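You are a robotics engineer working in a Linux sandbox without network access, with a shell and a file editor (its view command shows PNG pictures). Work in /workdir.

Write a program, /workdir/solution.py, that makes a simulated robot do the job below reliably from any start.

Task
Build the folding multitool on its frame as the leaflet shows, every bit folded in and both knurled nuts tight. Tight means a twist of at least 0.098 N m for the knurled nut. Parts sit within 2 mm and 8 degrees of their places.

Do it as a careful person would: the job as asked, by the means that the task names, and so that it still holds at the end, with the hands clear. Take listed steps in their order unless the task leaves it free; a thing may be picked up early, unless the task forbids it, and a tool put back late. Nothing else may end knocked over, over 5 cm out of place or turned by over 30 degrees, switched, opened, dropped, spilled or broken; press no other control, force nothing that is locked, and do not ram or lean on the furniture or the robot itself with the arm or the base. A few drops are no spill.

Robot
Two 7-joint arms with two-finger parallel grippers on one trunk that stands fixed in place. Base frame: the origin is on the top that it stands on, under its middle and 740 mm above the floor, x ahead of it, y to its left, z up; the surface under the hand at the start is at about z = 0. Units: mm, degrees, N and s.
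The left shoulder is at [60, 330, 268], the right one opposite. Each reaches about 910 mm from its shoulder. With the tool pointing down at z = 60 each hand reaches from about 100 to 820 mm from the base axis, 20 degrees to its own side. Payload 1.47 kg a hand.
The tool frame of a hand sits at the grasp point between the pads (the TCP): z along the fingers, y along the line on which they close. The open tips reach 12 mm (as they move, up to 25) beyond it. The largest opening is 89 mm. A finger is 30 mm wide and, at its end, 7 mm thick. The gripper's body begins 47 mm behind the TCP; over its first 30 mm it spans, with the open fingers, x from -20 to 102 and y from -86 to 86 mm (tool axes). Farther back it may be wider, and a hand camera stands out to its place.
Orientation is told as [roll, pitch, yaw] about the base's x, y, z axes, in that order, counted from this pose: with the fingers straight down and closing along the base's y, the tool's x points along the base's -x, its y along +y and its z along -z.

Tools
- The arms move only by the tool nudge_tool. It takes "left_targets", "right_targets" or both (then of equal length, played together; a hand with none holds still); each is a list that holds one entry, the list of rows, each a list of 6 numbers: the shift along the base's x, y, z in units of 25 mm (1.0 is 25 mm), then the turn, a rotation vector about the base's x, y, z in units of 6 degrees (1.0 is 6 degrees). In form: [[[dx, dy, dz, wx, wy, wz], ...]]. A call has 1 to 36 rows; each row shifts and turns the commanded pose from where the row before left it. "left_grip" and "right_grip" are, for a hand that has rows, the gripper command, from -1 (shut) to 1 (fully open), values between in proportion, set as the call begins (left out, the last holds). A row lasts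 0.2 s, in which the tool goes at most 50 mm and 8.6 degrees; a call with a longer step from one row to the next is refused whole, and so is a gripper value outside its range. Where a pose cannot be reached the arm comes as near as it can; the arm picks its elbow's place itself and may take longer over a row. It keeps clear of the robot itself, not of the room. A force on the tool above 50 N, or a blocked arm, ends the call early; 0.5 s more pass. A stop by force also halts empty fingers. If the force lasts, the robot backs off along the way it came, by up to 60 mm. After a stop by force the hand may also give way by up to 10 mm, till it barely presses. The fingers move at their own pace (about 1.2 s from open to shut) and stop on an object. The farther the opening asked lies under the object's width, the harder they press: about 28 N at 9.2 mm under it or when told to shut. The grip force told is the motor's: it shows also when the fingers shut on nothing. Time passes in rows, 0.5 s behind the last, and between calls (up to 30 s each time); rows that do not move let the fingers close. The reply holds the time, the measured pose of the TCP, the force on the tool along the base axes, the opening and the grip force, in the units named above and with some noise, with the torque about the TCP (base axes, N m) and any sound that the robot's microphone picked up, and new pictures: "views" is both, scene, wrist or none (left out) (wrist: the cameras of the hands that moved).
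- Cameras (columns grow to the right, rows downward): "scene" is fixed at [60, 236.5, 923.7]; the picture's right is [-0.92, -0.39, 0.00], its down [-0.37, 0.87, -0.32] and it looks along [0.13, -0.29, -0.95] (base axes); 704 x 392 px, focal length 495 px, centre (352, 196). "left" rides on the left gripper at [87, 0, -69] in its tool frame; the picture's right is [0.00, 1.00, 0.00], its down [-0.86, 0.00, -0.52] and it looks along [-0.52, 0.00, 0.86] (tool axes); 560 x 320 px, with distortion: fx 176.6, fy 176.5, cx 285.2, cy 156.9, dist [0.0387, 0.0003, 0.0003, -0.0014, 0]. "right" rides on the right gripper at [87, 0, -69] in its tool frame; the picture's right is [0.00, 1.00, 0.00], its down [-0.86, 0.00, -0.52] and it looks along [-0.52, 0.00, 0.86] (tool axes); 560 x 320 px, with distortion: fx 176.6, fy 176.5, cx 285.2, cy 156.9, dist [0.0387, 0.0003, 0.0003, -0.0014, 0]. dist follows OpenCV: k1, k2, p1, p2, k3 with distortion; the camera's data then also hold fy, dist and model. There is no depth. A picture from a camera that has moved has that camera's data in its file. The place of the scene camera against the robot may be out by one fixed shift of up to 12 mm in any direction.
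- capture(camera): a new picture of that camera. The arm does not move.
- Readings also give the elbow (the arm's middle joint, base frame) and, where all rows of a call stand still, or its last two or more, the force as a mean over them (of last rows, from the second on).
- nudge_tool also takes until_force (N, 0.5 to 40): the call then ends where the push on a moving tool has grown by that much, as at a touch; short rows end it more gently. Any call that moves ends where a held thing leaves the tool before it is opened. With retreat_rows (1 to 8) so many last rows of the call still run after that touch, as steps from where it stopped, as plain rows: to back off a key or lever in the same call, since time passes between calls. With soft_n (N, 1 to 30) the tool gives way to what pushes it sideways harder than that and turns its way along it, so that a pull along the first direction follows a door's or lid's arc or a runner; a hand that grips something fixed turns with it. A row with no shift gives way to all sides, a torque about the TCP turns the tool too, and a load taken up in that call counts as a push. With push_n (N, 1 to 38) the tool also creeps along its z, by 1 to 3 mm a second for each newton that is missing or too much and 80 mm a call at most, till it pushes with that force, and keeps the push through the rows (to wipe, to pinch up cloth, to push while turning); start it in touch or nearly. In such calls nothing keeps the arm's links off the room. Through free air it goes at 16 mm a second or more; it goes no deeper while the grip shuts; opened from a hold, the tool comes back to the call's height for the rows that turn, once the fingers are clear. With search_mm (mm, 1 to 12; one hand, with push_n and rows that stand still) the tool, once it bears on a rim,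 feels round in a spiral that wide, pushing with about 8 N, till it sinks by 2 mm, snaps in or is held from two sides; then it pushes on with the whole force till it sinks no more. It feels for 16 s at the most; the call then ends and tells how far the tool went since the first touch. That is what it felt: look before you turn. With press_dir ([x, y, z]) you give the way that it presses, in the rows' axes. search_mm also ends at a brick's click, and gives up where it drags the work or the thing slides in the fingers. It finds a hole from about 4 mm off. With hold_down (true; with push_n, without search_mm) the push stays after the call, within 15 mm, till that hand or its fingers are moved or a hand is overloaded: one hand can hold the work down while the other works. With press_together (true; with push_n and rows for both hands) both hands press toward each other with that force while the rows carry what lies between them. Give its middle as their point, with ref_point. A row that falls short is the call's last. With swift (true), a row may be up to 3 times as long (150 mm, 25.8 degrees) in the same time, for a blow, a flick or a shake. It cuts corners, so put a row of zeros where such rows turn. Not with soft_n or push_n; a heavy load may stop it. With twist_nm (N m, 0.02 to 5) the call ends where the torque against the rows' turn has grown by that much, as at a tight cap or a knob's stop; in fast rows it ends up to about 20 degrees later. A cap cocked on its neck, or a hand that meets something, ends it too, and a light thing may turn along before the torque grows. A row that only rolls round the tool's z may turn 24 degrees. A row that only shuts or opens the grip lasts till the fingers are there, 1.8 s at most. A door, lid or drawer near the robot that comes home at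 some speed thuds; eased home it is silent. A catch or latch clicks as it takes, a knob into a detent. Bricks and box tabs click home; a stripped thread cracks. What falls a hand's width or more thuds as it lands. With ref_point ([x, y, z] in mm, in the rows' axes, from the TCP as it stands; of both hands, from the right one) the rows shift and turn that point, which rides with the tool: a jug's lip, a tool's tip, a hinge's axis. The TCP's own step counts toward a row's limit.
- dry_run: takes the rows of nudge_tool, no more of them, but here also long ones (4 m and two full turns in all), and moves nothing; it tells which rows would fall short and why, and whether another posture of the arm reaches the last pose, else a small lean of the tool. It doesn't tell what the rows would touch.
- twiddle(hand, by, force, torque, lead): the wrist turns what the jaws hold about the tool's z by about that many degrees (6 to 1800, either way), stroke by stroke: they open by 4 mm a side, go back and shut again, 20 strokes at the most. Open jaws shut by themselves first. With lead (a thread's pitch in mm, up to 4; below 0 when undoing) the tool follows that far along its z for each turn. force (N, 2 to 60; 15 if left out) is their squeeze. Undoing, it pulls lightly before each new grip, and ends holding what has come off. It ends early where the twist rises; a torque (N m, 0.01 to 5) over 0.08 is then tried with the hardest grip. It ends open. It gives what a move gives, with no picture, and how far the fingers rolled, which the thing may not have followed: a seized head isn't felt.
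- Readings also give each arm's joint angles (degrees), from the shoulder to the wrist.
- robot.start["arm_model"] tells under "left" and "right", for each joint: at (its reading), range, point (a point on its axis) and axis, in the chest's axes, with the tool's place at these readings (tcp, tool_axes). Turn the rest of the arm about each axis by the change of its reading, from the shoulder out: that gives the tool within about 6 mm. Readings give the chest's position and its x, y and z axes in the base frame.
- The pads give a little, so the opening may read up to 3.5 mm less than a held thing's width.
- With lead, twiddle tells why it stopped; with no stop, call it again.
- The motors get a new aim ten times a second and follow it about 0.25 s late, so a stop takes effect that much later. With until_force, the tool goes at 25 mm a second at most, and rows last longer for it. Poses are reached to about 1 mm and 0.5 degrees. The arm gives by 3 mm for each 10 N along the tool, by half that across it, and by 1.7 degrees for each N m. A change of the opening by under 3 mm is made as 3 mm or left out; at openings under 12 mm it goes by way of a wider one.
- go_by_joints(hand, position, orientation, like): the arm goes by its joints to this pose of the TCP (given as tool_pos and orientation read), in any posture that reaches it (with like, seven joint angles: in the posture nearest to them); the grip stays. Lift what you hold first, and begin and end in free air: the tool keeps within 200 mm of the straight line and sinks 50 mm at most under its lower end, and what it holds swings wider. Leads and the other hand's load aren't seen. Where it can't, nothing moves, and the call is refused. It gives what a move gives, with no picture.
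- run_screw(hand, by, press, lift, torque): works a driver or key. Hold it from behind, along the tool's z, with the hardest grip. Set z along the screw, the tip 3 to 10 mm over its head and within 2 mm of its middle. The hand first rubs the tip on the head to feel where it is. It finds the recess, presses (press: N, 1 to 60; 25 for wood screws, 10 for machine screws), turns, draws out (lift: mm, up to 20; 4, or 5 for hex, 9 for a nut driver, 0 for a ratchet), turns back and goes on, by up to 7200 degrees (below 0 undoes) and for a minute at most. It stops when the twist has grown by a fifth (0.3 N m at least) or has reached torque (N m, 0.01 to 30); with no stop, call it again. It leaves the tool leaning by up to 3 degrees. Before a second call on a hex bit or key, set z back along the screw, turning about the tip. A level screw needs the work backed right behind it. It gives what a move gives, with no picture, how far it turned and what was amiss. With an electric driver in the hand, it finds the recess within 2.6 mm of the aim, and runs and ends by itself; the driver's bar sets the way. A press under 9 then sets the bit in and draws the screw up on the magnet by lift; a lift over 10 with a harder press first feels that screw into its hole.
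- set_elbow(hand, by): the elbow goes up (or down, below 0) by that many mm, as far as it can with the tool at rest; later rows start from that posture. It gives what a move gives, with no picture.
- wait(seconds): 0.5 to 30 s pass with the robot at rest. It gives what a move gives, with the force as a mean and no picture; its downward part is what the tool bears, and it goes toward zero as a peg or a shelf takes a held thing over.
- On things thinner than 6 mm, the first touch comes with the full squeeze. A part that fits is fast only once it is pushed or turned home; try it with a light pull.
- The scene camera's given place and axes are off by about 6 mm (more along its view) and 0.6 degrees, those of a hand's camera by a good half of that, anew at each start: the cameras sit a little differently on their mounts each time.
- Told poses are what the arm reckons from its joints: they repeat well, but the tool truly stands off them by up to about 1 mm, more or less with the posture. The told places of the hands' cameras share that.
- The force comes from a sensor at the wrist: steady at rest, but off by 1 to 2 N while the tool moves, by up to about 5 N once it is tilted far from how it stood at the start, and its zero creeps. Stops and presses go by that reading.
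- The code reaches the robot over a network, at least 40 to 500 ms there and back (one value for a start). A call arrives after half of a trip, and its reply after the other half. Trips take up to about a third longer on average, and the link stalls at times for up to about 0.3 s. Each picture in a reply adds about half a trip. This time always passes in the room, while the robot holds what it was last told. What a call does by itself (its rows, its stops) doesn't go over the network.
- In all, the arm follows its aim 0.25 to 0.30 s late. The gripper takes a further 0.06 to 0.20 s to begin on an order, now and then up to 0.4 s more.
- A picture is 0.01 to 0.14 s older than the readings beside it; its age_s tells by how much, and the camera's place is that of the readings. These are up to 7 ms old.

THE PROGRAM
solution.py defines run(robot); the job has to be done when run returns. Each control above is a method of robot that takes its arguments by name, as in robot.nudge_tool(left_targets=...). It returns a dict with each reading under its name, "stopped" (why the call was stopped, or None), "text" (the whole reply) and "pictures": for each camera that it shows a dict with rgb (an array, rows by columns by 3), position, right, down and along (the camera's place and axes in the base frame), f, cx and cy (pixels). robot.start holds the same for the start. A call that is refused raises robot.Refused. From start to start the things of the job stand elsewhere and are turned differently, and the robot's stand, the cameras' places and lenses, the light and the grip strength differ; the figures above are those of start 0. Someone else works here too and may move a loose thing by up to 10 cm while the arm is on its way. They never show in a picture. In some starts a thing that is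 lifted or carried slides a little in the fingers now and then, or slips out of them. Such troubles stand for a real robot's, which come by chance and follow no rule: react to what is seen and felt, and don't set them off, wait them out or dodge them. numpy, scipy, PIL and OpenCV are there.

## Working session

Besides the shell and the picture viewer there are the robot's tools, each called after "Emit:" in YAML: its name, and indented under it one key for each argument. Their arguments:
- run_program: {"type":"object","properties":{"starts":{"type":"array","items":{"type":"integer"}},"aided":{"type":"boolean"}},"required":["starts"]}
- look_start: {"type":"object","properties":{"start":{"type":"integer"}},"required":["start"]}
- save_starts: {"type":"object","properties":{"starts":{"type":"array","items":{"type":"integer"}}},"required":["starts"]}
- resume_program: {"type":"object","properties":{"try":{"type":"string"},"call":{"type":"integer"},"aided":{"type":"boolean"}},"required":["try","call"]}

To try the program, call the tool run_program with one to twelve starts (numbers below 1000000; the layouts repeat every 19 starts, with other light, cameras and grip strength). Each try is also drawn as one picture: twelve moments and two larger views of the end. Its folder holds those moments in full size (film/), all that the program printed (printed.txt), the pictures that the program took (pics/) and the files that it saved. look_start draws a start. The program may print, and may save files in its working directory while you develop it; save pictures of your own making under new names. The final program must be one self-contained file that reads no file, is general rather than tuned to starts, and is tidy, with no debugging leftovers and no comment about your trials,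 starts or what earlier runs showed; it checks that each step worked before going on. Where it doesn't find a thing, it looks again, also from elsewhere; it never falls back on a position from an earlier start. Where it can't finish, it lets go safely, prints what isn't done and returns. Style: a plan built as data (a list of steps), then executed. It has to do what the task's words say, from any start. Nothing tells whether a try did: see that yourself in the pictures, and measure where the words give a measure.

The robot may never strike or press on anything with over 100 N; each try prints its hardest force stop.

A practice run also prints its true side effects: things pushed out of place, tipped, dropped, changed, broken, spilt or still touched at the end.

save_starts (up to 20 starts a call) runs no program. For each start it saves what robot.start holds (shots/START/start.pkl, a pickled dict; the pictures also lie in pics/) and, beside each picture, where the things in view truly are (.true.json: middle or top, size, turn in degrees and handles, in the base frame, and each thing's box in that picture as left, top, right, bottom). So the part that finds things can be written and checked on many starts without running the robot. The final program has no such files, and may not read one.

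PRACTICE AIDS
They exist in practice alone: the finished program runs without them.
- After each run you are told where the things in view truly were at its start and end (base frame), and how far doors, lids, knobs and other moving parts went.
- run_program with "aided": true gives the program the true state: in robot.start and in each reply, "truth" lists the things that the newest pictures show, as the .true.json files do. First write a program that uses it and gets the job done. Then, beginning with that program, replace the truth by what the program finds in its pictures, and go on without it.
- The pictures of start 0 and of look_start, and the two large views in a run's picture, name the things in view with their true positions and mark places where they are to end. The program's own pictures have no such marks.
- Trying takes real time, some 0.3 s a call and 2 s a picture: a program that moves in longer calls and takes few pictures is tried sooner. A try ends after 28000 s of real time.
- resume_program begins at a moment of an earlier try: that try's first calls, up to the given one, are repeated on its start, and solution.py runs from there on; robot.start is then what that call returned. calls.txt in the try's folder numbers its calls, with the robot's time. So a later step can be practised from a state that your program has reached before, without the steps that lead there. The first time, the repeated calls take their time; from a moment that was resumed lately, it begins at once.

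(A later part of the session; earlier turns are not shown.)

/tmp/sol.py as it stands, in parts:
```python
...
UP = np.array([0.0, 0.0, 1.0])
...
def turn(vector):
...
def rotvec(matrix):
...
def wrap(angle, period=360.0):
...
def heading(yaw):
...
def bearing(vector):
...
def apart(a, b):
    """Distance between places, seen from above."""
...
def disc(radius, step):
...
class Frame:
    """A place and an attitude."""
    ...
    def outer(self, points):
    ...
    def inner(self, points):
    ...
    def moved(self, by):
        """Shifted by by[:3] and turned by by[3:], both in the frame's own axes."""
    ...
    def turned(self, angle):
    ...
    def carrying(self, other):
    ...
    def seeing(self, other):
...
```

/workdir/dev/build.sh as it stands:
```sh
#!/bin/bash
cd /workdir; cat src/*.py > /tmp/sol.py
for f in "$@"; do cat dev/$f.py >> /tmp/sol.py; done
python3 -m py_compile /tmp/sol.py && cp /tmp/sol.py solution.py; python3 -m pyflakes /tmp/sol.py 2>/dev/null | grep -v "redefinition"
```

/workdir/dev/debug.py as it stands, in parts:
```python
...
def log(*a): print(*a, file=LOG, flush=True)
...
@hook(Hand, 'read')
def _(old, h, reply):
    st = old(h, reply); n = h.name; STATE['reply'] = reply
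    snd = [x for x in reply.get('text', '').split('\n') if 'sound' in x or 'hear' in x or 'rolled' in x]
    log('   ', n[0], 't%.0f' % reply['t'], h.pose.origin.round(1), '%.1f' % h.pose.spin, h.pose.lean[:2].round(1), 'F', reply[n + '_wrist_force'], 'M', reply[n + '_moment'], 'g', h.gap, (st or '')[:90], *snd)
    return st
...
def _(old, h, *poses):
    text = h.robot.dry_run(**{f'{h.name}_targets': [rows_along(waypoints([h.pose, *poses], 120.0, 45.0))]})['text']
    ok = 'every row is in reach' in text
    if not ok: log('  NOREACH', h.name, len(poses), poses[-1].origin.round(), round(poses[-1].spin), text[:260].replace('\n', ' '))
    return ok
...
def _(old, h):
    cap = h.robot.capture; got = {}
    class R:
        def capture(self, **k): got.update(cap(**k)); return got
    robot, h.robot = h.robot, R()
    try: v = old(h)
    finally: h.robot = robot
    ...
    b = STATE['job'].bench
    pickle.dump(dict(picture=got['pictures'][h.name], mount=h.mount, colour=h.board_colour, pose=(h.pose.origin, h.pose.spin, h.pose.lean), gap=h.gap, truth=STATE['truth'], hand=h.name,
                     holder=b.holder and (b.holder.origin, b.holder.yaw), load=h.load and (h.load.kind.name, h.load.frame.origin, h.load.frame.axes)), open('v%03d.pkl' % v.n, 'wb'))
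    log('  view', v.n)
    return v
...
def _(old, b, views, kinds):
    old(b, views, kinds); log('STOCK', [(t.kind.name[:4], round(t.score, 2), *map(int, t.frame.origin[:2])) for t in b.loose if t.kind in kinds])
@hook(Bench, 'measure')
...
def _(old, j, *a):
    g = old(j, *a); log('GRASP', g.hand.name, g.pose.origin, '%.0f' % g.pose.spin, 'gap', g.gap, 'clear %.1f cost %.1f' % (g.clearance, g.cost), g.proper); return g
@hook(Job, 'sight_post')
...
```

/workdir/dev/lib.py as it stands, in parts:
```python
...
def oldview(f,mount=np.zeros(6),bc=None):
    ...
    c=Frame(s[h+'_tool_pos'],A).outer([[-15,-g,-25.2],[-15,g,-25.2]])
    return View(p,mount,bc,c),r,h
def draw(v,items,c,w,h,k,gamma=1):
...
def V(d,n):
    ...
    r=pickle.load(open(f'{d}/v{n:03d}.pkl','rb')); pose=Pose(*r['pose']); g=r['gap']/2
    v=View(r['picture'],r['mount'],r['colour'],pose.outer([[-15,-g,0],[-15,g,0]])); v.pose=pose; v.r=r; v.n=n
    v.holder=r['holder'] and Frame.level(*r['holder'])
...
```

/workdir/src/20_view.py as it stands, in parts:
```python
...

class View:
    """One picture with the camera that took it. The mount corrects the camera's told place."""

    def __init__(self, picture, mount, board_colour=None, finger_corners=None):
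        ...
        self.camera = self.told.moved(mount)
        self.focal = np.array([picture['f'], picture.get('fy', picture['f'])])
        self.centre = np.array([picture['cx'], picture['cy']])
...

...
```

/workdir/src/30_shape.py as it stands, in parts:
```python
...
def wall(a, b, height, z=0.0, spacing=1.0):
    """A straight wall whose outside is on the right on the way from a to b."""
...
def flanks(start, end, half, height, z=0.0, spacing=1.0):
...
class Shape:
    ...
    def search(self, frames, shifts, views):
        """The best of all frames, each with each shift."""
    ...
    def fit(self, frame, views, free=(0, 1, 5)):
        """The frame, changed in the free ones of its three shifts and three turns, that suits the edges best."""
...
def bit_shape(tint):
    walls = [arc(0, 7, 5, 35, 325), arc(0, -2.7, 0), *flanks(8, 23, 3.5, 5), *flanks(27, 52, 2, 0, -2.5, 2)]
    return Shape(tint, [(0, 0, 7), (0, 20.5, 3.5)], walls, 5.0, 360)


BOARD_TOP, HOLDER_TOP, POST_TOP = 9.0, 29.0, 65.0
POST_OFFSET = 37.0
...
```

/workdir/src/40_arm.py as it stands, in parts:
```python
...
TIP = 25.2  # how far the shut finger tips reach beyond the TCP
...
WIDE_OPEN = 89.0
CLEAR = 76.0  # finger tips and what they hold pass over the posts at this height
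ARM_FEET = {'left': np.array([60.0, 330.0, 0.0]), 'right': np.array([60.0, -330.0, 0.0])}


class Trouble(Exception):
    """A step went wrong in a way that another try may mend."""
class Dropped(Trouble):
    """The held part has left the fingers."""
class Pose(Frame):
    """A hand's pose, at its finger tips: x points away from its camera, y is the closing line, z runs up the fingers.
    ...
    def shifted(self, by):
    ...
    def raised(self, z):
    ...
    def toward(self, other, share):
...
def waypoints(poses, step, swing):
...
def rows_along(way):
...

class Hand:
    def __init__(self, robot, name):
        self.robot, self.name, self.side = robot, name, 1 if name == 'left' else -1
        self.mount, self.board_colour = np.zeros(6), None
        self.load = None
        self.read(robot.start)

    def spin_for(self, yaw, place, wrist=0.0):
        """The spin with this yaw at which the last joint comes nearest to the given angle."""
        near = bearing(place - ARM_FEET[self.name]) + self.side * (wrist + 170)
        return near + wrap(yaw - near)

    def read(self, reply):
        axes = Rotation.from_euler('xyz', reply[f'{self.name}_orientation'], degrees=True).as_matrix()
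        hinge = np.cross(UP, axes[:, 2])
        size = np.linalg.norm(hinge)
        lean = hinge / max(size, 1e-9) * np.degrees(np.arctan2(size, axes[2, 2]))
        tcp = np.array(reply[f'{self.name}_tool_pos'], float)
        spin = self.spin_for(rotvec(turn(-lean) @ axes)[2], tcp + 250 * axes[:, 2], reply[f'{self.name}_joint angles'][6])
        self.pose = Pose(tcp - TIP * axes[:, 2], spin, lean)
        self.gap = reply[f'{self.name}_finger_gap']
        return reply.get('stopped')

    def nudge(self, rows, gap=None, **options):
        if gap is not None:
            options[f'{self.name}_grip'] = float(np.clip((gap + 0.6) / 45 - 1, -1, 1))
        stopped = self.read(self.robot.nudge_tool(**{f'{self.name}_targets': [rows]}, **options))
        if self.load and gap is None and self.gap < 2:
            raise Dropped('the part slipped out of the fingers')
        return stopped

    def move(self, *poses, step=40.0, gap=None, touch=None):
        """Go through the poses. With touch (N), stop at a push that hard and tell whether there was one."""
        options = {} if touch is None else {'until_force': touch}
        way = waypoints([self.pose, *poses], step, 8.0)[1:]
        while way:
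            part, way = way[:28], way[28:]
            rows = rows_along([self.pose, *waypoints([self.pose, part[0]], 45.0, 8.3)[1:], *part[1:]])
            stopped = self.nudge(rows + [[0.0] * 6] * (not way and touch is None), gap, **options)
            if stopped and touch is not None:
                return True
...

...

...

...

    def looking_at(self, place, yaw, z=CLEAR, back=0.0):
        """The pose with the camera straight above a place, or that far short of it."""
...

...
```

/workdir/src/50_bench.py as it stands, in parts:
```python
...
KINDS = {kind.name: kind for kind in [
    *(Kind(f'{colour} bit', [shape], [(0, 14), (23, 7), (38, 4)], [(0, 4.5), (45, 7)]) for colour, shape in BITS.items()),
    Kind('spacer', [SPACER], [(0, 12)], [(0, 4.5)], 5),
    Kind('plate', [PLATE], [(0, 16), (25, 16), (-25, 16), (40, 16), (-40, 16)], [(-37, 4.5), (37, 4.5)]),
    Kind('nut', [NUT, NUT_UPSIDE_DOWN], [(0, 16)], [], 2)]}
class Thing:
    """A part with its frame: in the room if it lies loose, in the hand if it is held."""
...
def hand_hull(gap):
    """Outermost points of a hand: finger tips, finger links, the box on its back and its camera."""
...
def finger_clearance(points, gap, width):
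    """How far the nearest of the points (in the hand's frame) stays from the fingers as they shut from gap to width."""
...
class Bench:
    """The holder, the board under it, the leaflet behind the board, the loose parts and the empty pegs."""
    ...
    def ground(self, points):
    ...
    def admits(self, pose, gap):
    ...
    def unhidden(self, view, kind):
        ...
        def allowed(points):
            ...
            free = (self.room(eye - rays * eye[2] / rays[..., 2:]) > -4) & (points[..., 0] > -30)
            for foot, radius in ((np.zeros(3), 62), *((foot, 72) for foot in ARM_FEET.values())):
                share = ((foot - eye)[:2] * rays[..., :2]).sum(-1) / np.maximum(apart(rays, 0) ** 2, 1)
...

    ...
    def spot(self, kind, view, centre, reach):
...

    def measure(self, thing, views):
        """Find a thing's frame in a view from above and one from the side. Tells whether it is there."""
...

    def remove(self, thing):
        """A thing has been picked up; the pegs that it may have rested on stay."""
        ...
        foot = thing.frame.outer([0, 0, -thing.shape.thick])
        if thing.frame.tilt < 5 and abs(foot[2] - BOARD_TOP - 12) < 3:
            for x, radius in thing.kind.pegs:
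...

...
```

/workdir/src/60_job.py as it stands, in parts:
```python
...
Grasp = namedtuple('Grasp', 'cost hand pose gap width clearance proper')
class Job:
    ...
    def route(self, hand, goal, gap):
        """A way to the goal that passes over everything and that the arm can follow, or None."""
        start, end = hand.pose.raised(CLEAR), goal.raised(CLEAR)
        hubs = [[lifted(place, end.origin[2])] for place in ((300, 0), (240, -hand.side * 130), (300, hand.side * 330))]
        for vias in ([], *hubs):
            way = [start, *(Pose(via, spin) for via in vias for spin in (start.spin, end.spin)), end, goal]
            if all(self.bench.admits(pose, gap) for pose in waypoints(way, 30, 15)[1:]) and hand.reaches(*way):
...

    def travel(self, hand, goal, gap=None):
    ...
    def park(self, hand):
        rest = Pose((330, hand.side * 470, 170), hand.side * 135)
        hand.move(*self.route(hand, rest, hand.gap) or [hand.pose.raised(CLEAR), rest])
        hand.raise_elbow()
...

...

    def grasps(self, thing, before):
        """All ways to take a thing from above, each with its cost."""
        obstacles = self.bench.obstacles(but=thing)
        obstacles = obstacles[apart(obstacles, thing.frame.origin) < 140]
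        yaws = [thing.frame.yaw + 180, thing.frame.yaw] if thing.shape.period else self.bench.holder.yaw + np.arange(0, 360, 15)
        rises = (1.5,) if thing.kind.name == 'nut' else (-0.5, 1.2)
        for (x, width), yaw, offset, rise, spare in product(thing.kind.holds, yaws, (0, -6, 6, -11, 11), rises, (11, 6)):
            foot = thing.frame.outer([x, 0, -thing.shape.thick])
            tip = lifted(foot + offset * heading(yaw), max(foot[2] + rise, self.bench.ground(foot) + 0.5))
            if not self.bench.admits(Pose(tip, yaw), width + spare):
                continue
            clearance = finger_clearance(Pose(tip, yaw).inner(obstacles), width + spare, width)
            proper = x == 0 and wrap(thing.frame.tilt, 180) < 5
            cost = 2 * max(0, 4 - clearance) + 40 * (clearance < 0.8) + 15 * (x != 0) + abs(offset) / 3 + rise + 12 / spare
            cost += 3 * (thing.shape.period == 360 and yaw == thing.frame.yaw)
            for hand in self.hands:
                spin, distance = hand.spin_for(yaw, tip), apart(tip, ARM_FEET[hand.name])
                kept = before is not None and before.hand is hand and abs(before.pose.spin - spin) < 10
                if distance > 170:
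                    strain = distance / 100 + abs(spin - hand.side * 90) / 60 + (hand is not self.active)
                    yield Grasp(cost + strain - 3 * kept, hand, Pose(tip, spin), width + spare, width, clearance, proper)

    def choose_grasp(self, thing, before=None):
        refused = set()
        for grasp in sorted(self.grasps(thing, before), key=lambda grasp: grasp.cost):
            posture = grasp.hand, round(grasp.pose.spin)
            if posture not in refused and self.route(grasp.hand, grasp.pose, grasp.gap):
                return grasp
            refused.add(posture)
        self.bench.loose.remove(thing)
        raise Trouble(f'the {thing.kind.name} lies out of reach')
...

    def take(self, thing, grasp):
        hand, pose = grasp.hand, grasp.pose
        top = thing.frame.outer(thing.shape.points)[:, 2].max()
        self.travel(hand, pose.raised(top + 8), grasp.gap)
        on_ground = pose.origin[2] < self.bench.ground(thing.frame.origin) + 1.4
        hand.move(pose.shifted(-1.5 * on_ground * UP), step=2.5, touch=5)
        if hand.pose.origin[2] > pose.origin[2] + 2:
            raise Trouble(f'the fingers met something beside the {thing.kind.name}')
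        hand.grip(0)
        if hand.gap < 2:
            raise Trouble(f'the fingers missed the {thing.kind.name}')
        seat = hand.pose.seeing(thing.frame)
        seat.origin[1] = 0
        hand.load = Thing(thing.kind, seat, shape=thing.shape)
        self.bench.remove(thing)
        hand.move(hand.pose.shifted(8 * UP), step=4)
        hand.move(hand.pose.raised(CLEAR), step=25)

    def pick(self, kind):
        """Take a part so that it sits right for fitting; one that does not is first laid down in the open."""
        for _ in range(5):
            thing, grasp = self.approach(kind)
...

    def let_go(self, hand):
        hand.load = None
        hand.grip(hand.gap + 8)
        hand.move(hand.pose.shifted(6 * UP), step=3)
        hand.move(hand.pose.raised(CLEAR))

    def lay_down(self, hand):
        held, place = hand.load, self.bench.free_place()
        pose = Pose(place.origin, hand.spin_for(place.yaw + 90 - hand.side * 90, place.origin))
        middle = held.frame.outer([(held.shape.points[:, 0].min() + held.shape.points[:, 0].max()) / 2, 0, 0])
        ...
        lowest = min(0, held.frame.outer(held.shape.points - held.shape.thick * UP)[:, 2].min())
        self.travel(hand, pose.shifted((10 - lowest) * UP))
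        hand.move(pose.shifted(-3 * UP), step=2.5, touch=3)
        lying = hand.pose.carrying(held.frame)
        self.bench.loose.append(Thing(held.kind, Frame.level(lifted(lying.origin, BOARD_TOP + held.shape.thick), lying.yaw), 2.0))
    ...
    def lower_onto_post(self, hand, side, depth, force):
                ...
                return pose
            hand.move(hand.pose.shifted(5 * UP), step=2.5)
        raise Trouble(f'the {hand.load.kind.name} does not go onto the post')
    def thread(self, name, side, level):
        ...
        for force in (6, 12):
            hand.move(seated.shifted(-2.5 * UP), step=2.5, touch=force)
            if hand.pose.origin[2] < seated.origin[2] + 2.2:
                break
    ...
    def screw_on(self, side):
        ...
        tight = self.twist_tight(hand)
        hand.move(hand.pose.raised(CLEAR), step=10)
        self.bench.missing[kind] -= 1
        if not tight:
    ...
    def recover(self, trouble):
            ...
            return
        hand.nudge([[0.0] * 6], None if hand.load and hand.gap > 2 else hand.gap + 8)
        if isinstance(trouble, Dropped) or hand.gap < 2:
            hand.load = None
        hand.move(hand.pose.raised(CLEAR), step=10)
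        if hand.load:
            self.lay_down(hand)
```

```bash
cd /workdir; python3 - <<'E'
def sub(f,*pairs):
    s=open(f).read()
    for a,b in zip(pairs[::2],pairs[1::2]):
        assert s.count(a)==1,(f,a,s.count(a))
        s=s.replace(a,b)
    open(f,'w').write(s)
def between(f,a,b,new):
    s=open(f).read(); i=s.index(a); j=s.index(b,i) if b else len(s)
    open(f,'w').write(s[:i]+new+s[j:])
open('dev/ed.py','w').write('''def sub(f,*pairs):
    s=open(f).read()
    for a,b in zip(pairs[::2],pairs[1::2]):
        assert s.count(a)==1,(f,a,s.count(a))
        s=s.replace(a,b)
    open(f,'w').write(s)
def between(f,a,b,new):
    s=open(f).read(); i=s.index(a); j=s.index(b,i) if b else len(s)
    open(f,'w').write(s[:i]+new+s[j:])
''')
between('src/20_view.py','class View:','        self.focal =','''def camera_frame(picture):
    axes = np.array([picture[key] for key in ('right', 'down', 'along')], float).T
    return Frame(picture['position'], Rotation.from_matrix(axes).as_matrix())


class View:
    """One picture with the camera that took it. The mount corrects the camera's told place."""

    def __init__(self, picture, told, mount, board_colour=None, finger_corners=None):
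        self.rgb = np.asarray(picture['rgb'], np.float32)
        self.told, self.camera = told, told.moved(mount)
''')
between('src/40_arm.py','class Hand:','    def looking_at','''class Hand:
    """One arm. Rows go on from the commanded pose, the aim; the measured pose scatters round it."""

    def __init__(self, robot, name):
        self.robot, self.name, self.side = robot, name, 1 if name == 'left' else -1
        self.mount, self.board_colour = np.zeros(6), None
        self.load = None
        self.read(robot.start)
        self.camera = self.pose.seeing(camera_frame(robot.start['pictures'][name]))

    def spin_for(self, yaw, place, wrist=0.0):
        """The spin with this yaw at which the last joint comes nearest to the given angle."""
        near = bearing(place - ARM_FEET[self.name]) + self.side * (wrist + 170)
        return near + wrap(yaw - near)

    def read(self, reply, aim=None):
        axes = Rotation.from_euler('xyz', reply[f'{self.name}_orientation'], degrees=True).as_matrix()
        hinge = np.cross(UP, axes[:, 2])
        size = np.linalg.norm(hinge)
        lean = hinge / max(size, 1e-9) * np.degrees(np.arctan2(size, axes[2, 2]))
        tcp = np.array(reply[f'{self.name}_tool_pos'], float)
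        spin = self.spin_for(rotvec(turn(-lean) @ axes)[2], tcp + 250 * axes[:, 2], reply[f'{self.name}_joint angles'][6])
        self.pose = Pose(tcp - TIP * axes[:, 2], spin, lean)
        self.gap = reply[f'{self.name}_finger_gap']
        self.on_aim = aim is not None and not reply.get('stopped') and np.linalg.norm(aim.origin - self.pose.origin) < 2.5
        self.readings = self.readings + 1 if self.on_aim else 1
        self.aim = aim.toward(self.pose, 1 / min(self.readings, 6)) if self.on_aim else self.pose
        return reply.get('stopped')

    def nudge(self, way, gap=None, **options):
        if gap is not None:
            options[f'{self.name}_grip'] = float(np.clip((gap + 0.6) / 45 - 1, -1, 1))
        reply = self.robot.nudge_tool(**{f'{self.name}_targets': [rows_along([self.aim, *way])]}, **options)
        stopped = self.read(reply, way[-1])
        if self.load and self.gap < 2:
            raise Dropped('the part slipped out of the fingers')
        return stopped

    def move(self, *poses, step=40.0, gap=None, touch=None):
        """Go through the poses. With touch (N), stop at a push that hard and tell whether there was one."""
        options = {} if touch is None else {'until_force': touch}
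        way = waypoints([self.aim, *poses], step, 8.0)[1:] + [poses[-1]] * (touch is None)
        misses = 0
        while way:
            part, way = way[:28], way[28:]
            stopped = self.nudge(waypoints([self.aim, part[0]], 45.0, 8.3)[1:-1] + part, gap, **options)
            if stopped and touch is not None:
                return True
            if stopped:
                raise Trouble(f'the {self.name} arm was stopped: {stopped}')
            if not self.on_aim and touch is None:
                misses += 1
                if misses > 2 or np.linalg.norm(self.pose.origin - part[-1].origin) > 40:
                    raise Trouble(f'the {self.name} arm fell short of its aim')
                way = way or part[-1:]
        return False

    def grip(self, gap):
        stopped = self.nudge([self.aim], gap)
        if stopped:
            raise Trouble(f'the {self.name} fingers were stopped: {stopped}')

    def reaches(self, *poses):
        rows = rows_along(waypoints([self.aim, *poses], 120.0, 45.0))
        return not rows or 'every row is in reach' in self.robot.dry_run(**{f'{self.name}_targets': [rows]})['text']

    def look(self):
        picture = self.robot.capture(camera=self.name)['pictures'][self.name]
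        corners = self.pose.outer([[-15, -self.gap / 2, 0], [-15, self.gap / 2, 0]])
        view = View(picture, self.pose.carrying(self.camera), self.mount, self.board_colour, corners)
        self.board_colour = view.board_colour
        return view

''')
sub('src/30_shape.py',"*flanks(8, 23, 3.5, 5), *flanks(27, 52, 2, 0, -2.5, 2)]","*flanks(8, 23, 3.5, 5), wall((24, -3), (24, 3), 0),\n             *flanks(27, 52, 2, 0, -2.5, 2)]",
 "BOARD_TOP, HOLDER_TOP, POST_TOP = 9.0, 29.0, 65.0","BOARD_TOP, PEG_TOP, HOLDER_TOP, POST_TOP = 9.0, 21.0, 29.0, 65.0")
between('src/50_bench.py','    def measure(','    def remove(','''    def locate(self, shape, rough, views):
        """A thing's frame, from a rough one, a view from above and one from the side."""
        above, turning = views[0], [5] * bool(shape.period)
        turns = [angle + flip for angle in (-8, -4, 0, 4, 8) for flip in range(0, shape.period, 180)] or [0]
        frame = shape.search([rough.turned(angle) for angle in turns], disc(6, 0.8), [above])
        frame = shape.fit(frame, [above], [0, 1, *turning])
        ray = above.camera.origin - frame.origin
        ray /= ray[2]
        rises = np.outer(np.arange(shape.thick, 62) - frame.origin[2], ray)
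        level = shape.fit(shape.search([frame], rises, views), views, [0, 1, 2, *turning])
        drops = np.array([self.ground(level.origin), PEG_TOP, HOLDER_TOP]) + shape.thick - level.origin[2]
        if abs(drops).min() < 2.5:
            level = shape.fit(Frame(level.origin + min(drops, key=abs) * ray, level.axes), [above], [0, 1])
        if not shape.period:
            return level
        pitched = shape.search([frame.moved([0, 0, 0, 0, pitch, 0]) for pitch in range(-42, 43, 6)], rises, views)
        return pitched if shape.merit(pitched, views)[0] > shape.merit(level, views)[0] + 0.05 else level

    def measure(self, thing, views):
        """Find a thing anew in close views. Tells whether it is there."""
        place, roughs = thing.frame.origin, []
        spots = [frame for view in views for _, frame in self.spot(thing.kind, view, place, 30)[:2]]
        for frame in spots + [Frame.level(place, thing.frame.yaw)]:
            if all(apart(frame.origin, other.origin) > 4 for other in roughs):
                roughs.append(frame)
        results = [(shape.merit(frame, views)[0], frame, shape) for shape in thing.kind.shapes
                   for frame in (self.locate(shape, rough, views) for rough in roughs)]
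        merit, frame, shape = max(results, key=lambda result: result[0] - apart(result[1].origin, place) / 150)
        if merit > 0.4:
            thing.score, thing.frame, thing.shape = 1 + merit, frame, shape
        return merit > 0.4

''')
sub('src/50_bench.py',"abs(foot[2] - BOARD_TOP - 12) < 3","abs(foot[2] - PEG_TOP) < 1")
sub('src/40_arm.py',"""ARM_FEET = {'left': np.array([60.0, 330.0, 0.0]), 'right': np.array([60.0, -330.0, 0.0])}
""","""ARM_FEET = {'left': np.array([60.0, 330.0, 0.0]), 'right': np.array([60.0, -330.0, 0.0])}
COLUMNS = [np.zeros(3), *ARM_FEET.values()]  # where the robot's trunk and arms stand on the table
""")
sub('src/50_bench.py',"for foot, radius in ((np.zeros(3), 62), *((foot, 72) for foot in ARM_FEET.values())):","for foot, radius in zip(COLUMNS, (62, 72, 72)):")
f='src/60_job.py'
sub(f,"start, end = hand.pose.raised(CLEAR), goal.raised(CLEAR)","start, end = hand.aim.raised(CLEAR), goal.raised(CLEAR)",
"*(Pose(via, spin) for via in vias for spin in (start.spin, end.spin)), end, goal]","*(Pose(via, pose.spin, pose.lean) for via in vias for pose in (start, end)), end, goal]",
"or [hand.pose.raised(CLEAR), rest]","or [hand.aim.raised(CLEAR), rest]")
between(f,'    def grasps(','    def choose_grasp','''    def grasps(self, thing, before):
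        """All ways to take a thing from above, each with its cost. Near the robot the hand may lean away from it."""
        place, shape = thing.frame.origin, thing.shape
        obstacles = self.bench.obstacles(but=thing)
        obstacles = obstacles[apart(obstacles, place) < 140]
        column = min(COLUMNS, key=lambda column: apart(column, place))
        hinge = heading(bearing(place - column) + 90)
        leans = (0, 9, 16, 24) if apart(column, place) < 190 else (0,)
        yaws = [thing.frame.yaw + 180, thing.frame.yaw] if shape.period else self.bench.holder.yaw + np.arange(0, 360, 15)
        rises = (1.5,) if thing.kind.name == 'nut' else (-0.5, 1.2)
        for (x, width), yaw, offset, rise, spare, lean in product(thing.kind.holds, yaws, (0, -6, 6, -11, 11), rises, (11, 6), leans):
            foot, gap = thing.frame.outer([x, 0, -shape.thick]), width + spare
            pose = Pose(foot + rise * UP, yaw, lean * hinge)
            pose = pose.shifted(offset * pose.axes[:, 0])
            rise += max(0, self.bench.ground(foot) + 0.8 - pose.outer(hand_hull(gap))[:, 2].min())
            pose = pose.shifted(UP * max(0, self.bench.ground(foot) + 0.8 - pose.outer(hand_hull(gap))[:, 2].min()))
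            if not self.bench.admits(pose, gap):
                continue
            clearance = finger_clearance(pose.inner(obstacles), gap, width)
            proper = x == 0 and abs(pose.seeing(thing.frame).axes[0, 2]) < 0.06 and lean < 10
            cost = 2 * max(0, 4 - clearance) + 40 * (clearance < 0.8) + 15 * (x != 0) + abs(offset) / 3 + 12 / spare
            cost += rise + lean + 6 * (not proper) + 3 * (shape.period == 360 and yaw == thing.frame.yaw)
            for hand in self.hands:
                spin, distance = hand.spin_for(yaw, pose.origin), apart(pose.outer(285 * UP), ARM_FEET[hand.name])
                kept = before is not None and before.hand is hand and abs(before.pose.spin - spin) < 10
                if distance > 170:
                    strain = distance / 100 + abs(spin - hand.side * 90) / 60 + (hand is not self.active)
                    yield Grasp(cost + strain - 3 * kept, hand, Pose(pose.origin, spin, pose.lean), gap, width, clearance, proper)

''')
sub(f,"posture = grasp.hand, round(grasp.pose.spin)","posture = grasp.hand, round(grasp.pose.spin), round(grasp.pose.tilt)")
between(f,'    def take(','    def pick(','''    def take(self, thing, grasp):
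        hand, pose = grasp.hand, grasp.pose
        top = thing.frame.outer(thing.shape.points)[:, 2].max()
        self.travel(hand, pose.shifted(pose.axes[:, 2] * (top + 8 - pose.origin[2])), grasp.gap)
        if hand.move(pose, step=2, touch=5):
            if hand.pose.origin[2] > pose.origin[2] + 1.5:
                raise Trouble(f'the fingers met something beside the {thing.kind.name}')
            hand.move(hand.aim.shifted(0.9 * UP))
        hand.grip(0)
        if hand.gap < 2:
            raise Trouble(f'the fingers missed the {thing.kind.name}')
        seat = hand.pose.seeing(thing.frame)
        if grasp.proper:
            middle = seat.outer(-thing.shape.thick / 2 * UP) * [1, 0, 1]
            seat = Frame.level(middle + thing.shape.thick / 2 * UP, seat.yaw)
        hand.load = Thing(thing.kind, seat, shape=thing.shape)
        self.bench.remove(thing)
        hand.move(hand.aim.shifted(8 * UP), step=4)
        hand.move(hand.aim.raised(CLEAR), step=25)

''')
between(f,'    def let_go(','    def lay_down','''    def let_go(self, hand):
        """Open the fingers a little above where they touched, since their tips reach out as they open."""
        hand.move(hand.aim.shifted(1.0 * UP))
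        hand.load = None
        hand.grip(hand.gap + 8)
        hand.move(hand.aim.shifted(6 * UP), step=3)
        hand.move(hand.aim.raised(CLEAR))

''')
sub(f,"""        self.travel(hand, pose.shifted((10 - lowest) * UP))
        hand.move(pose.shifted(-3 * UP), step=2.5, touch=3)
""","""        self.travel(hand, pose.shifted((6 - lowest) * UP))
        hand.move(pose, step=1.2, touch=3)
""","hand.move(hand.pose.shifted(5 * UP), step=2.5)","hand.move(hand.aim.shifted(5 * UP), step=2.5)",
"""            hand.move(seated.shifted(-2.5 * UP), step=2.5, touch=force)
""","""            if not hand.move(seated.shifted(3 * UP), step=2, touch=force):
                hand.move(seated.shifted(-3 * UP), step=1, touch=force)
""","""        hand.move(hand.pose.raised(CLEAR), step=10)
        self.bench.missing""","""        hand.move(hand.aim.raised(CLEAR), step=10)
        self.bench.missing""")
between(f,"        hand.nudge([[0.0]",None,'''        if isinstance(trouble, Dropped) or hand.gap < 2:
            hand.load = None
        if not hand.load:
            hand.move(hand.aim.shifted(1.5 * UP))
            hand.grip(min(hand.gap + 8, WIDE_OPEN))
        hand.move(hand.aim.raised(CLEAR), step=10)
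        if hand.load:
            self.lay_down(hand)
''')
sub('dev/debug.py',"def _(old, h, reply):\n    st = old(h, reply)","def _(old, h, reply, aim=None):\n    st = old(h, reply, aim)","waypoints([h.pose, *poses], 120.0, 45.0))]","waypoints([h.aim, *poses], 120.0, 45.0)) or [[0.0]*6]]",
"picture=got['pictures'][h.name],","picture=got['pictures'][h.name], told=(v.told.origin, v.told.axes),","round(t.score, 2)","round(float(t.score), 2)","g.hand.name, g.pose.origin, '%.0f' % g.pose.spin,","g.hand.name, g.pose.origin, '%.0f lean %.0f' % (g.pose.spin, g.pose.tilt),")
sub('dev/lib.py',"v=View(r['picture'],r['mount']","v=View(r['picture'],Frame(*r['told']) if 'told' in r else camera_frame(r['picture']),r['mount']","return View(p,mount,bc,c)","return View(p,camera_frame(p),mount,bc,c)")
E
cat > dev/show.sh <<'E'
#!/bin/bash
grep -vE "^    [lr] t|  view|NOREACH" /workdir/runs/$1/log.txt | cut -c1-${2:-170}
E
chmod +x dev/show.sh
cat > dev/t_a.py <<'E'
from lib import *
for d,ns,k,c in (('016_start2',(32,33),'spacer',(401,46,14)),('016_start2',(37,38),'green bit',(299,191,20)),('016_start7',(25,26),'blue bit',(306,193,20)),('016_start7',(27,28),'blue bit',(351,-40,14)),('016_start2',(40,41),'green bit',(400,66,14))):
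    vs=[V(d,n) for n in ns]; b=Bench(); b.holder=vs[0].holder; th=Thing(KINDS[k],Frame.level(c,-90)); t=time.time()
    print(b.measure(th,vs),th.score,th.frame.origin,th.frame.yaw,th.frame.tilt,time.time()-t)
E
python3 dev/t_a.py; dev/build.sh debug
```

```text
True 1.7527125076860677 [401.38  46.24  14.  ] 0.0 0.0 0.13522720336914062
True 1.6276417691832927 [298.42 189.63  26.  ] -90.90681323753603 1.2074182697257333e-06 0.7787871360778809
True 1.8089979891984762 [305.92 190.26  27.  ] -90.09245190715183 23.999999999999975 1.0820159912109375
True 1.738601902988842 [351.78 -41.78  14.  ] -89.00928815374871 0.0 0.7498440742492676
True 1.6876470783565214 [399.03  64.37  21.11] -88.96123247911065 8.537736462515939e-07 0.7136681079864502
```

Emit:
run_program:
  starts: [2,3,7,13]
  aided: true

```text
start 2: the program ran to its end; ended at 443 s after 403 calls; force stops 0; side effects: none; picture: runs/018_start2/film.png
truly, at the start (base frame, mm): blue hex bit middle [355.0, 263.0, 24.0], turned -90.0 degrees; green star bit middle [300.0, 163.0, 24.0], turned -90.0 degrees; red hex bit middle [245.0, 263.0, 24.0], turned -90.0 degrees; purple cross bit middle [410.0, 163.0, 24.0], turned -90.0 degrees; brass spacer middle [293.0, -65.0, 24.0], turned -90.0 degrees; orange hex bit middle [300.0, 263.0, 24.0], turned -90.0 degrees; brass spacer middle [293.0, -110.0, 24.0], turned -90.0 degrees; black side plate middle [405.0, -115.0, 23.0], turned -90.0 degrees; knurled nut middle [461.0, 45.0, 14.0], turned -85.0 degrees; knurled nut middle [205.0, -31.0, 14.0], turned 86.0 degrees; multitool leaflet middle [597.0, 56.0, 133.0], turned -90.0 degrees; multitool frame middle [310.0, 45.0, 45.0], turned -90.0 degrees; multitool job board middle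 [335.0, 45.0, 14.0], turned -90.0 degrees
truly, at the end (base frame, mm): blue hex bit middle [400.0, 41.0, 12.0], turned -90.0 degrees; green star bit middle [300.0, 163.0, 24.0], turned -90.0 degrees; red hex bit middle [245.0, 263.0, 24.0], turned -90.0 degrees; purple cross bit middle [410.0, 163.0, 24.0], turned -90.0 degrees; orange hex bit middle [300.0, 263.0, 24.0], turned -90.0 degrees; black side plate middle [405.0, -115.0, 23.0], turned -90.0 degrees; knurled nut middle [461.0, 45.0, 14.0], turned -85.0 degrees; knurled nut middle [205.0, -31.0, 14.0], turned 86.0 degrees
put the blue bit on the left post: the blue bit has slid in the fingers
put the blue bit on the left post: the blue bit has slid in the fingers
put the blue bit on the left post: the blue bit has slid in the fingers
put the blue bit on the left post: the blue bit has slid in the fingers
put the blue bit on the left post: the blue bit has slid in the fingers
put the blue bit on the left post: the blue bit has slid in the fingers
put the blue bit on the left post: the blue bit has slid in the fingers
put the blue bit on the left post: the blue bit has slid in the fingers
Not done: put the blue bit on the left post; put a spacer on the right post; put the green bit on the right post; put a spacer on the left post; put the red bit on the left post; put a spacer on the right post; put the purple bit on the right post; put a spacer on the left post; put the orange bit on the left post; put a spacer on the right post; put the side plate on both posts; screw a nut onto the left post; screw a nut onto the right post; take the hands away

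start 3: the program ran to its end; ended at 1132 s after 953 calls; force stops 0; side effects: tool frame tipped; picture: runs/018_start3/film.png
truly, at the start (base frame, mm): blue hex bit middle [305.0, 263.0, 24.0], turned -90.0 degrees; green star bit middle [250.0, 163.0, 24.0], turned -90.0 degrees; red hex bit middle [195.0, 263.0, 24.0], turned -90.0 degrees; purple cross bit middle [360.0, 163.0, 24.0], turned -90.0 degrees; brass spacer middle [243.0, -65.0, 24.0], turned -90.0 degrees; orange hex bit middle [250.0, 263.0, 24.0], turned -90.0 degrees; brass spacer middle [243.0, -110.0, 24.0], turned -90.0 degrees; black side plate middle [355.0, -115.0, 23.0], turned -90.0 degrees; knurled nut middle [218.0, 86.0, 14.0], turned 39.0 degrees; knurled nut middle [115.0, -81.0, 5.0], turned 18.0 degrees; multitool leaflet middle [543.0, 70.0, 133.0], turned -88.0 degrees; multitool frame middle [260.0, 45.0, 45.0], turned -90.0 degrees; multitool job board middle [285.0, 45.0, 14.0], turned -90.0 degrees
truly, at the end (base frame, mm): blue hex bit middle [227.0, 70.0, 28.0], turned 174.0 degrees; brass spacer middle [250.0, 62.0, 40.0], turned 175.0 degrees; green star bit middle [207.0, 66.0, 19.0], turned -4.0 degrees; brass spacer middle [250.0, 52.0, 40.0], turned 175.0 degrees; red hex bit middle [227.0, 60.0, 27.0], turned 174.0 degrees; purple cross bit middle [206.0, 56.0, 14.0], turned -3.0 degrees; orange hex bit middle [226.0, 49.0, 27.0], turned 175.0 degrees; black side plate middle [214.0, 45.0, 28.0], turned 176.0 degrees; knurled nut middle [248.0, 32.0, 39.0], turned -4.0 degrees; knurled nut middle [262.0, 80.0, 34.0], turned -178.0 degrees; multitool frame middle [215.0, 58.0, 29.0], turned 175.0 degrees
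put the orange bit on the left post: the orange bit has slid in the fingers
put a spacer on the right post: the spacer has slid in the fingers
put a spacer on the right post: the spacer has slid in the fingers
put the side plate on both posts: the plate does not go onto the post
screw a nut onto the left post: the nut does not come tight
screw a nut onto the left post: the nut does not come tight
screw a nut onto the left post: no nut is to be seen
screw a nut onto the left post: no nut is to be seen
screw a nut onto the left post: no nut is to be seen
screw a nut onto the left post: no nut is to be seen
screw a nut onto the left post: no nut is to be seen
screw a nut onto the left post: no nut is to be seen
Not done: screw a nut onto the left post; screw a nut onto the right post; take the hands away

start 7: the program ran to its end; ended at 426 s after 314 calls; force stops 2, the hardest at 50 N; side effects: none; picture: runs/018_start7/film.png
truly, at the start (base frame, mm): blue hex bit middle [305.0, 164.0, 24.0], turned -90.0 degrees; brass spacer middle [195.0, -165.0, 24.0], turned -90.0 degrees; green star bit middle [250.0, 63.0, 24.0], turned -90.0 degrees; brass spacer middle [195.0, -210.0, 24.0], turned -90.0 degrees; red hex bit middle [195.0, 163.0, 24.0], turned -90.0 degrees; brass spacer middle [195.0, -255.0, 24.0], turned -90.0 degrees; purple cross bit middle [360.0, 64.0, 24.0], turned -90.0 degrees; brass spacer middle [243.0, -165.0, 24.0], turned -90.0 degrees; orange hex bit middle [250.0, 163.0, 24.0], turned -90.0 degrees; brass spacer middle [243.0, -210.0, 24.0], turned -90.0 degrees; black side plate middle [355.0, -215.0, 23.0], turned -90.0 degrees; knurled nut middle [389.0, -395.0, 5.0], turned 136.0 degrees; knurled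 nut middle [218.0, 0.0, 14.0], turned -124.0 degrees; multitool leaflet middle [547.0, -36.0, 133.0], turned -88.0 degrees; multitool frame middle [260.0, -55.0, 45.0], turned -90.0 degrees; multitool job board middle [285.0, -55.0, 14.0], turned -90.0 degrees
truly, at the end (base frame, mm): blue hex bit middle [349.0, -60.0, 12.0], turned -91.0 degrees; brass spacer middle [195.0, -165.0, 24.0], turned -90.0 degrees; green star bit middle [250.0, 63.0, 24.0], turned -90.0 degrees; brass spacer middle [195.0, -210.0, 24.0], turned -90.0 degrees; red hex bit middle [195.0, 163.0, 24.0], turned -90.0 degrees; brass spacer middle [195.0, -255.0, 24.0], turned -90.0 degrees; purple cross bit middle [360.0, 64.0, 24.0], turned -90.0 degrees; brass spacer middle [243.0, -165.0, 24.0], turned -90.0 degrees; orange hex bit middle [250.0, 163.0, 24.0], turned -90.0 degrees; brass spacer middle [243.0, -210.0, 24.0], turned -90.0 degrees; black side plate middle [355.0, -215.0, 23.0], turned -90.0 degrees; knurled nut middle [389.0, -395.0, 5.0], turned 136.0 degrees; knurled nut middle [218.0, 0.0, 14.0], turned -124.0 degrees
put the blue bit on the left post: the blue bit has slid in the fingers
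put the blue bit on the left post: the blue bit has slid in the fingers
put the blue bit on the left post: the blue bit has slid in the fingers
put the blue bit on the left post: the blue bit has slid in the fingers
put the blue bit on the left post: the blue bit has slid in the fingers
put the blue bit on the left post: the blue bit has slid in the fingers
put the blue bit on the left post: the blue bit has slid in the fingers
put the blue bit on the left post: the blue bit has slid in the fingers
Not done: put the blue bit on the left post; put a spacer on the right post; put the green bit on the right post; put a spacer on the left post; put the red bit on the left post; put a spacer on the right post; put the purple bit on the right post; put a spacer on the left post; put the orange bit on the left post; put a spacer on the right post; put the side plate on both posts; screw a nut onto the left post; screw a nut onto the right post; take the hands away

start 13: the program ran to its end; ended at 522 s after 371 calls; force stops 0; side effects: none; picture: runs/018_start13/film.png
truly, at the start (base frame, mm): blue hex bit middle [355.0, 314.0, 24.0], turned -90.0 degrees; brass spacer middle [245.0, -15.0, 24.0], turned -90.0 degrees; green star bit middle [300.0, 214.0, 24.0], turned -90.0 degrees; brass spacer middle [245.0, -60.0, 24.0], turned -90.0 degrees; red hex bit middle [245.0, 313.0, 24.0], turned -90.0 degrees; brass spacer middle [245.0, -105.0, 24.0], turned -90.0 degrees; purple cross bit middle [410.0, 214.0, 24.0], turned -90.0 degrees; brass spacer middle [293.0, -15.0, 24.0], turned -90.0 degrees; orange hex bit middle [300.0, 314.0, 24.0], turned -90.0 degrees; brass spacer middle [293.0, -60.0, 24.0], turned -90.0 degrees; black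 side plate middle [405.0, -65.0, 23.0], turned -90.0 degrees; knurled nut middle [442.0, -145.0, 14.0], turned -52.0 degrees; knurled nut middle [168.0, -220.0, 5.0], turned -157.0 degrees; multitool frame middle [310.0, 95.0, 45.0], turned -90.0 degrees; multitool leaflet middle [599.0, 99.0, 133.0], turned -89.0 degrees; multitool job board middle [335.0, 95.0, 14.0], turned -90.0 degrees
truly, at the end (base frame, mm): blue hex bit middle [310.0, 105.0, 32.0], turned -91.0 degrees; brass spacer middle [245.0, -15.0, 24.0], turned -90.0 degrees; green star bit middle [300.0, 213.0, 24.0], turned -90.0 degrees; brass spacer middle [245.0, -60.0, 24.0], turned -90.0 degrees; red hex bit middle [245.0, 313.0, 24.0], turned -90.0 degrees; brass spacer middle [245.0, -105.0, 24.0], turned -90.0 degrees; purple cross bit middle [410.0, 214.0, 24.0], turned -90.0 degrees; brass spacer middle [400.0, 95.0, 12.0], turned -102.0 degrees; orange hex bit middle [300.0, 313.0, 24.0], turned -90.0 degrees; brass spacer middle [293.0, -60.0, 24.0], turned -90.0 degrees; black side plate middle [405.0, -65.0, 23.0], turned -90.0 degrees; knurled nut middle [442.0, -145.0, 14.0], turned -52.0 degrees; knurled nut middle [168.0, -220.0, 5.0], turned -157.0 degrees; multitool frame middle [310.0, 95.0, 45.0], turned -90.0 degrees; multitool job board middle [335.0, 95.0, 14.0], turned -90.0 degrees
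put the blue bit on the left post: the blue bit has slid in the fingers
put a spacer on the right post: the spacer has slid in the fingers
put a spacer on the right post: the spacer has slid in the fingers
put a spacer on the right post: the spacer has slid in the fingers
put a spacer on the right post: the spacer has slid in the fingers
put a spacer on the right post: the spacer has slid in the fingers
put a spacer on the right post: the spacer has slid in the fingers
put a spacer on the right post: the spacer has slid in the fingers
put a spacer on the right post: the spacer has slid in the fingers
Not done: put a spacer on the right post; put the green bit on the right post; put a spacer on the left post; put the red bit on the left post; put a spacer on the right post; put the purple bit on the right post; put a spacer on the left post; put the orange bit on the left post; put a spacer on the right post; put the side plate on both posts; screw a nut onto the left post; screw a nut onto the right post; take the hands away
```

```bash
cd /workdir; for s in 2 7 13; do dev/show.sh 018_start$s | grep -E "CAL|SEAT|MEAS" | head -9; done; dev/show.sh 018_start3 | grep -E "CAL|SEAT|^ON|LETGO|TROUBLE|POST" | head -70
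```

```text
CAL right [ 2.3  -3.45 -8.27  0.35 -0.02 -0.52] [310.22  45.26  29.  ] y90.1 t0.0
CAL left [-0.98  0.99 -2.37  0.07  0.39 -0.06] [310.11  45.01  29.  ] y90.0 t0.0
MEAS blue bit 0 True 1.81 [355.16 289.79  26.  ] y-90.2 t30.0 [24, 25] TRUE [355.0, 263.0, 24.0] y-90.0 t0
MEAS blue bit 0 True 1.77 [400.57  63.72  14.  ] y-90.5 t0.0 [26, 27] TRUE [400.0, 37.0, 12.0] y-90.0 t0
SEAT slid 28
MEAS blue bit 0 True 1.81 [400.72  65.98  16.  ] y-90.3 t30.0 [29, 30] TRUE [400.0, 40.0, 12.0] y-90.0 t0
MEAS blue bit 0 True 1.76 [401.14  64.    14.  ] y-91.1 t0.0 [31, 32] TRUE [400.0, 38.0, 12.0] y-91.0 t0
SEAT slid 33
MEAS blue bit 0 True 1.75 [400.73  66.77  14.  ] y-90.6 t0.0 [34, 35] TRUE [400.0, 41.0, 12.0] y-90.0 t0
CAL right [ 0.93  6.41  7.53  0.44 -0.09  0.22] [259.95 -55.37  29.  ] y89.9 t0.0
CAL left [-1.34 -2.09  2.85  0.1   0.15  0.15] [259.97 -55.05  29.  ] y89.9 t0.0
MEAS blue bit 0 True 1.76 [305.87 189.9   26.  ] y-90.3 t0.0 [25, 26] TRUE [305.0, 164.0, 24.0] y-90.0 t0
SEAT slid 27
MEAS blue bit 0 True 1.72 [350.73 -32.07  14.  ] y-90.3 t0.0 [28, 29] TRUE [350.0, -58.0, 12.0] y-90.0 t0
SEAT slid 30
MEAS blue bit 0 True 1.70 [350.86 -33.09  14.  ] y-90.2 t0.0 [31, 32] TRUE [350.0, -59.0, 12.0] y-90.0 t0
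SEAT slid 33
MEAS blue bit 0 True 1.75 [349.88 -33.44  14.  ] y-90.9 t0.0 [34, 35] TRUE [349.0, -59.0, 12.0] y-91.0 t0
CAL right [-3.92 -0.54 -1.7  -0.14  0.24 -0.07] [310.12  95.06  29.  ] y90.2 t0.0
CAL left [  0.97  -2.11 -13.09  -0.19   0.17  -0.45] [309.87  95.23  29.  ] y90.2 t0.0
MEAS blue bit 0 True 1.84 [354.69 339.96  27.  ] y-89.6 t30.0 [25, 26] TRUE [355.0, 314.0, 24.0] y-90.0 t0
MEAS blue bit 0 True 1.80 [400.62 114.86  14.  ] y-90.3 t0.0 [27, 28] TRUE [400.0, 88.0, 12.0] y-91.0 t0
SEAT slid 29
MEAS blue bit 0 True 1.81 [399.51 118.13  14.  ] y-90.8 t0.0 [30, 31] TRUE [399.0, 91.0, 12.0] y-91.0 t0
SEAT blue bit [-0.1  0.   3.7] diff [ 1.22  0.48 -0.  ] yaw 0.4 merit 0.68 32
MEAS spacer 0 True 1.87 [293.33 -14.77  26.  ] y0.0 t0.0 [33, 34] TRUE [293.0, -15.0, 24.0] y-90.0 t0
SEAT slid 35
CAL right [-2.31 -3.49  3.37 -0.06  0.12 -0.  ] [259.97  44.65  29.  ] y90.1 t0.0
CAL left [ 0.72  2.34 -5.08 -0.42  0.12  0.33] [259.72  44.47  29.  ] y90.0 t0.0
POST 1 [260.04  81.59  65.  ] off [0.3  0.12] merit 0.95 26
SEAT blue bit [-0.1  0.   5.7] diff [0.38 0.08 0.  ] yaw -0.5 merit 0.65 26
ON blue bit miss [-0.28 -0.75 -5.1 ]
LETGO blue bit foot 29.6 F [-0.3, 0.4, 0.6]
POST -1 [260.21   7.37  65.  ] off [ 0.5 -0.1] merit 0.88 29
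SEAT spacer [-0.68  0.    5.4 ] diff [ 1.14  0.41 -0.  ] yaw -0.0 merit 0.58 29
ON spacer miss [ 0.24  0.5  -6.3 ]
LETGO spacer foot 28.7 F [-1.7, -3.4, 7.9]
POST -1 [260.37   7.81  65.  ] off [0.66 0.34] merit 0.83 32
SEAT green bit [0.44 0.   5.  ] diff [0.11 0.03 0.  ] yaw -0.6 merit 0.62 32
ON green bit miss [ 0.08  0.01 -6.4 ]
LETGO green bit foot 34.1 F [-0.5, 0.4, 1.7]
POST 1 [259.05  81.58  65.  ] off [-0.69  0.11] merit 0.84 35
SEAT spacer [0.02 0.   5.3 ] diff [ 1.04  0.55 -0.  ] yaw -0.0 merit 0.61 35
POST 1 [258.75  81.89  65.  ] off [-0.99  0.42] merit 0.80 36
SEAT spacer [0.02 0.   5.3 ] diff [1.21 0.38 0.  ] yaw 0.0 merit 0.59 36
ON spacer miss [ 0.41  0.29 -5.7 ]
LETGO spacer foot 34.3 F [-0.8, -0.1, 1.0]
POST 1 [259.67  82.02  65.  ] off [-0.07  0.55] merit 0.89 39
SEAT red bit [0.62 0.   6.21] diff [1.26 0.37 0.  ] yaw 1.3 merit 0.67 39
ON red bit miss [ 0.23 -0.4  -6.39]
LETGO red bit foot 38.8 F [0.0, 0.3, 1.3]
POST -1 [259.73   8.28  65.  ] off [0.02 0.81] merit 0.83 42
SEAT spacer [-0.89  0.    5.2 ] diff [ 1.41  0.47 -0.  ] yaw -0.0 merit 0.61 42
ON spacer miss [ 0.07 -0.24 -5.4 ]
LETGO spacer foot 39.1 F [-0.3, -0.1, 0.9]
LETGO purple bit foot 11.0 F [-0.1, 0.4, 0.7]
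POST -1 [260.09   7.98  65.  ] off [0.38 0.51] merit 0.84 47
SEAT purple bit [-0.24  0.    4.  ] diff [ 0.66 -0.08  0.  ] yaw -1.9 merit 0.60 47
ON purple bit miss [ 0.71  0.36 -6.  ]
LETGO purple bit foot 44.0 F [-0.5, 0.5, 1.7]
POST 1 [259.3   81.97  65.  ] off [-0.44  0.5 ] merit 0.91 50
SEAT spacer [-0.51  0.    5.4 ] diff [1.28 0.28 0.  ] yaw -0.0 merit 0.62 50
ON spacer miss [ 0.2  -0.42 -6.6 ]
LETGO spacer foot 44.1 F [0.0, -0.3, 1.3]
POST 1 [259.55  81.13  65.  ] off [-0.19 -0.34] merit 0.90 53
SEAT slid 53
TROUBLE the orange bit has slid in the fingers
LETGO orange bit foot 10.4 F [-0.1, 0.1, 0.2]
POST 1 [259.23  81.3   65.  ] off [-0.51 -0.17] merit 0.91 56
SEAT orange bit [0.02 0.   3.7 ] diff [ 1.25 -0.47  0.  ] yaw -0.5 merit 0.66 56
ON orange bit miss [ 0.07  0.47 -6.5 ]
LETGO orange bit foot 49.4 F [-0.1, 0.5, 1.5]
POST -1 [259.6    8.07  65.  ] off [-0.11  0.6 ] merit 0.79 59
SEAT slid 59
TROUBLE the spacer has slid in the fingers
LETGO spacer foot 9.8 F [-0.4, -0.5, 0.3]
POST -1 [259.56   8.2   65.  ] off [-0.15  0.73] merit 0.81 62
SEAT slid 62
TROUBLE the spacer has slid in the fingers
LETGO spacer foot 8.8 F [-0.6, -0.1, 1.0]
POST -1 [259.92   8.41  65.  ] off [0.21 0.94] merit 0.81 65
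SEAT spacer [-0.52  0.    4.7 ] diff [1.28 0.29 0.  ] yaw 0.0 merit 0.57 65
POST -1 [259.63   8.5   65.  ] off [-0.08  1.03] merit 0.79 66
SEAT spacer [-0.52  0.    4.7 ] diff [1.25 0.31 0.  ] yaw 0.0 merit 0.58 66
ON spacer miss [ 0.31 -0.3  -5.8 ]
LETGO spacer foot 49.3 F [-0.4, -1.9, 2.0]
POST 1 [258.74  82.7   65.  ] off [-1.    1.23] merit 0.86 69
SEAT plate [-0.12  0.    4.6 ] diff [ 0.4   0.45 -0.  ] yaw 0.6 merit 0.47 69
POST -1 [259.34   8.53  65.  ] off [-0.37  1.06] merit 0.83 70
SEAT plate [-0.12  0.    4.6 ] diff [ 0.44  0.1  -0.  ] yaw 0.0 merit 0.51 70
POST 1 [258.97  82.44  65.  ] off [-0.77  0.97] merit 0.82 71
SEAT plate [-0.12  0.    4.6 ] diff [ 0.23  0.39 -0.  ] yaw 0.5 merit 0.45 71
POST -1 [259.5    8.64  65.  ] off [-0.21  1.17] merit 0.88 72
SEAT plate [-0.12  0.    4.6 ] diff [ 0.48  0.2  -0.  ] yaw 0.2 merit 0.53 72
POST 1 [259.31  82.42  65.  ] off [-0.43  0.95] merit 0.90 73
SEAT plate [-0.12  0.    4.6 ] diff [ 0.28  0.48 -0.  ] yaw 0.7 merit 0.43 73
POST -1 [258.92   8.59  65.  ] off [-0.79  1.12] merit 0.82 74
```

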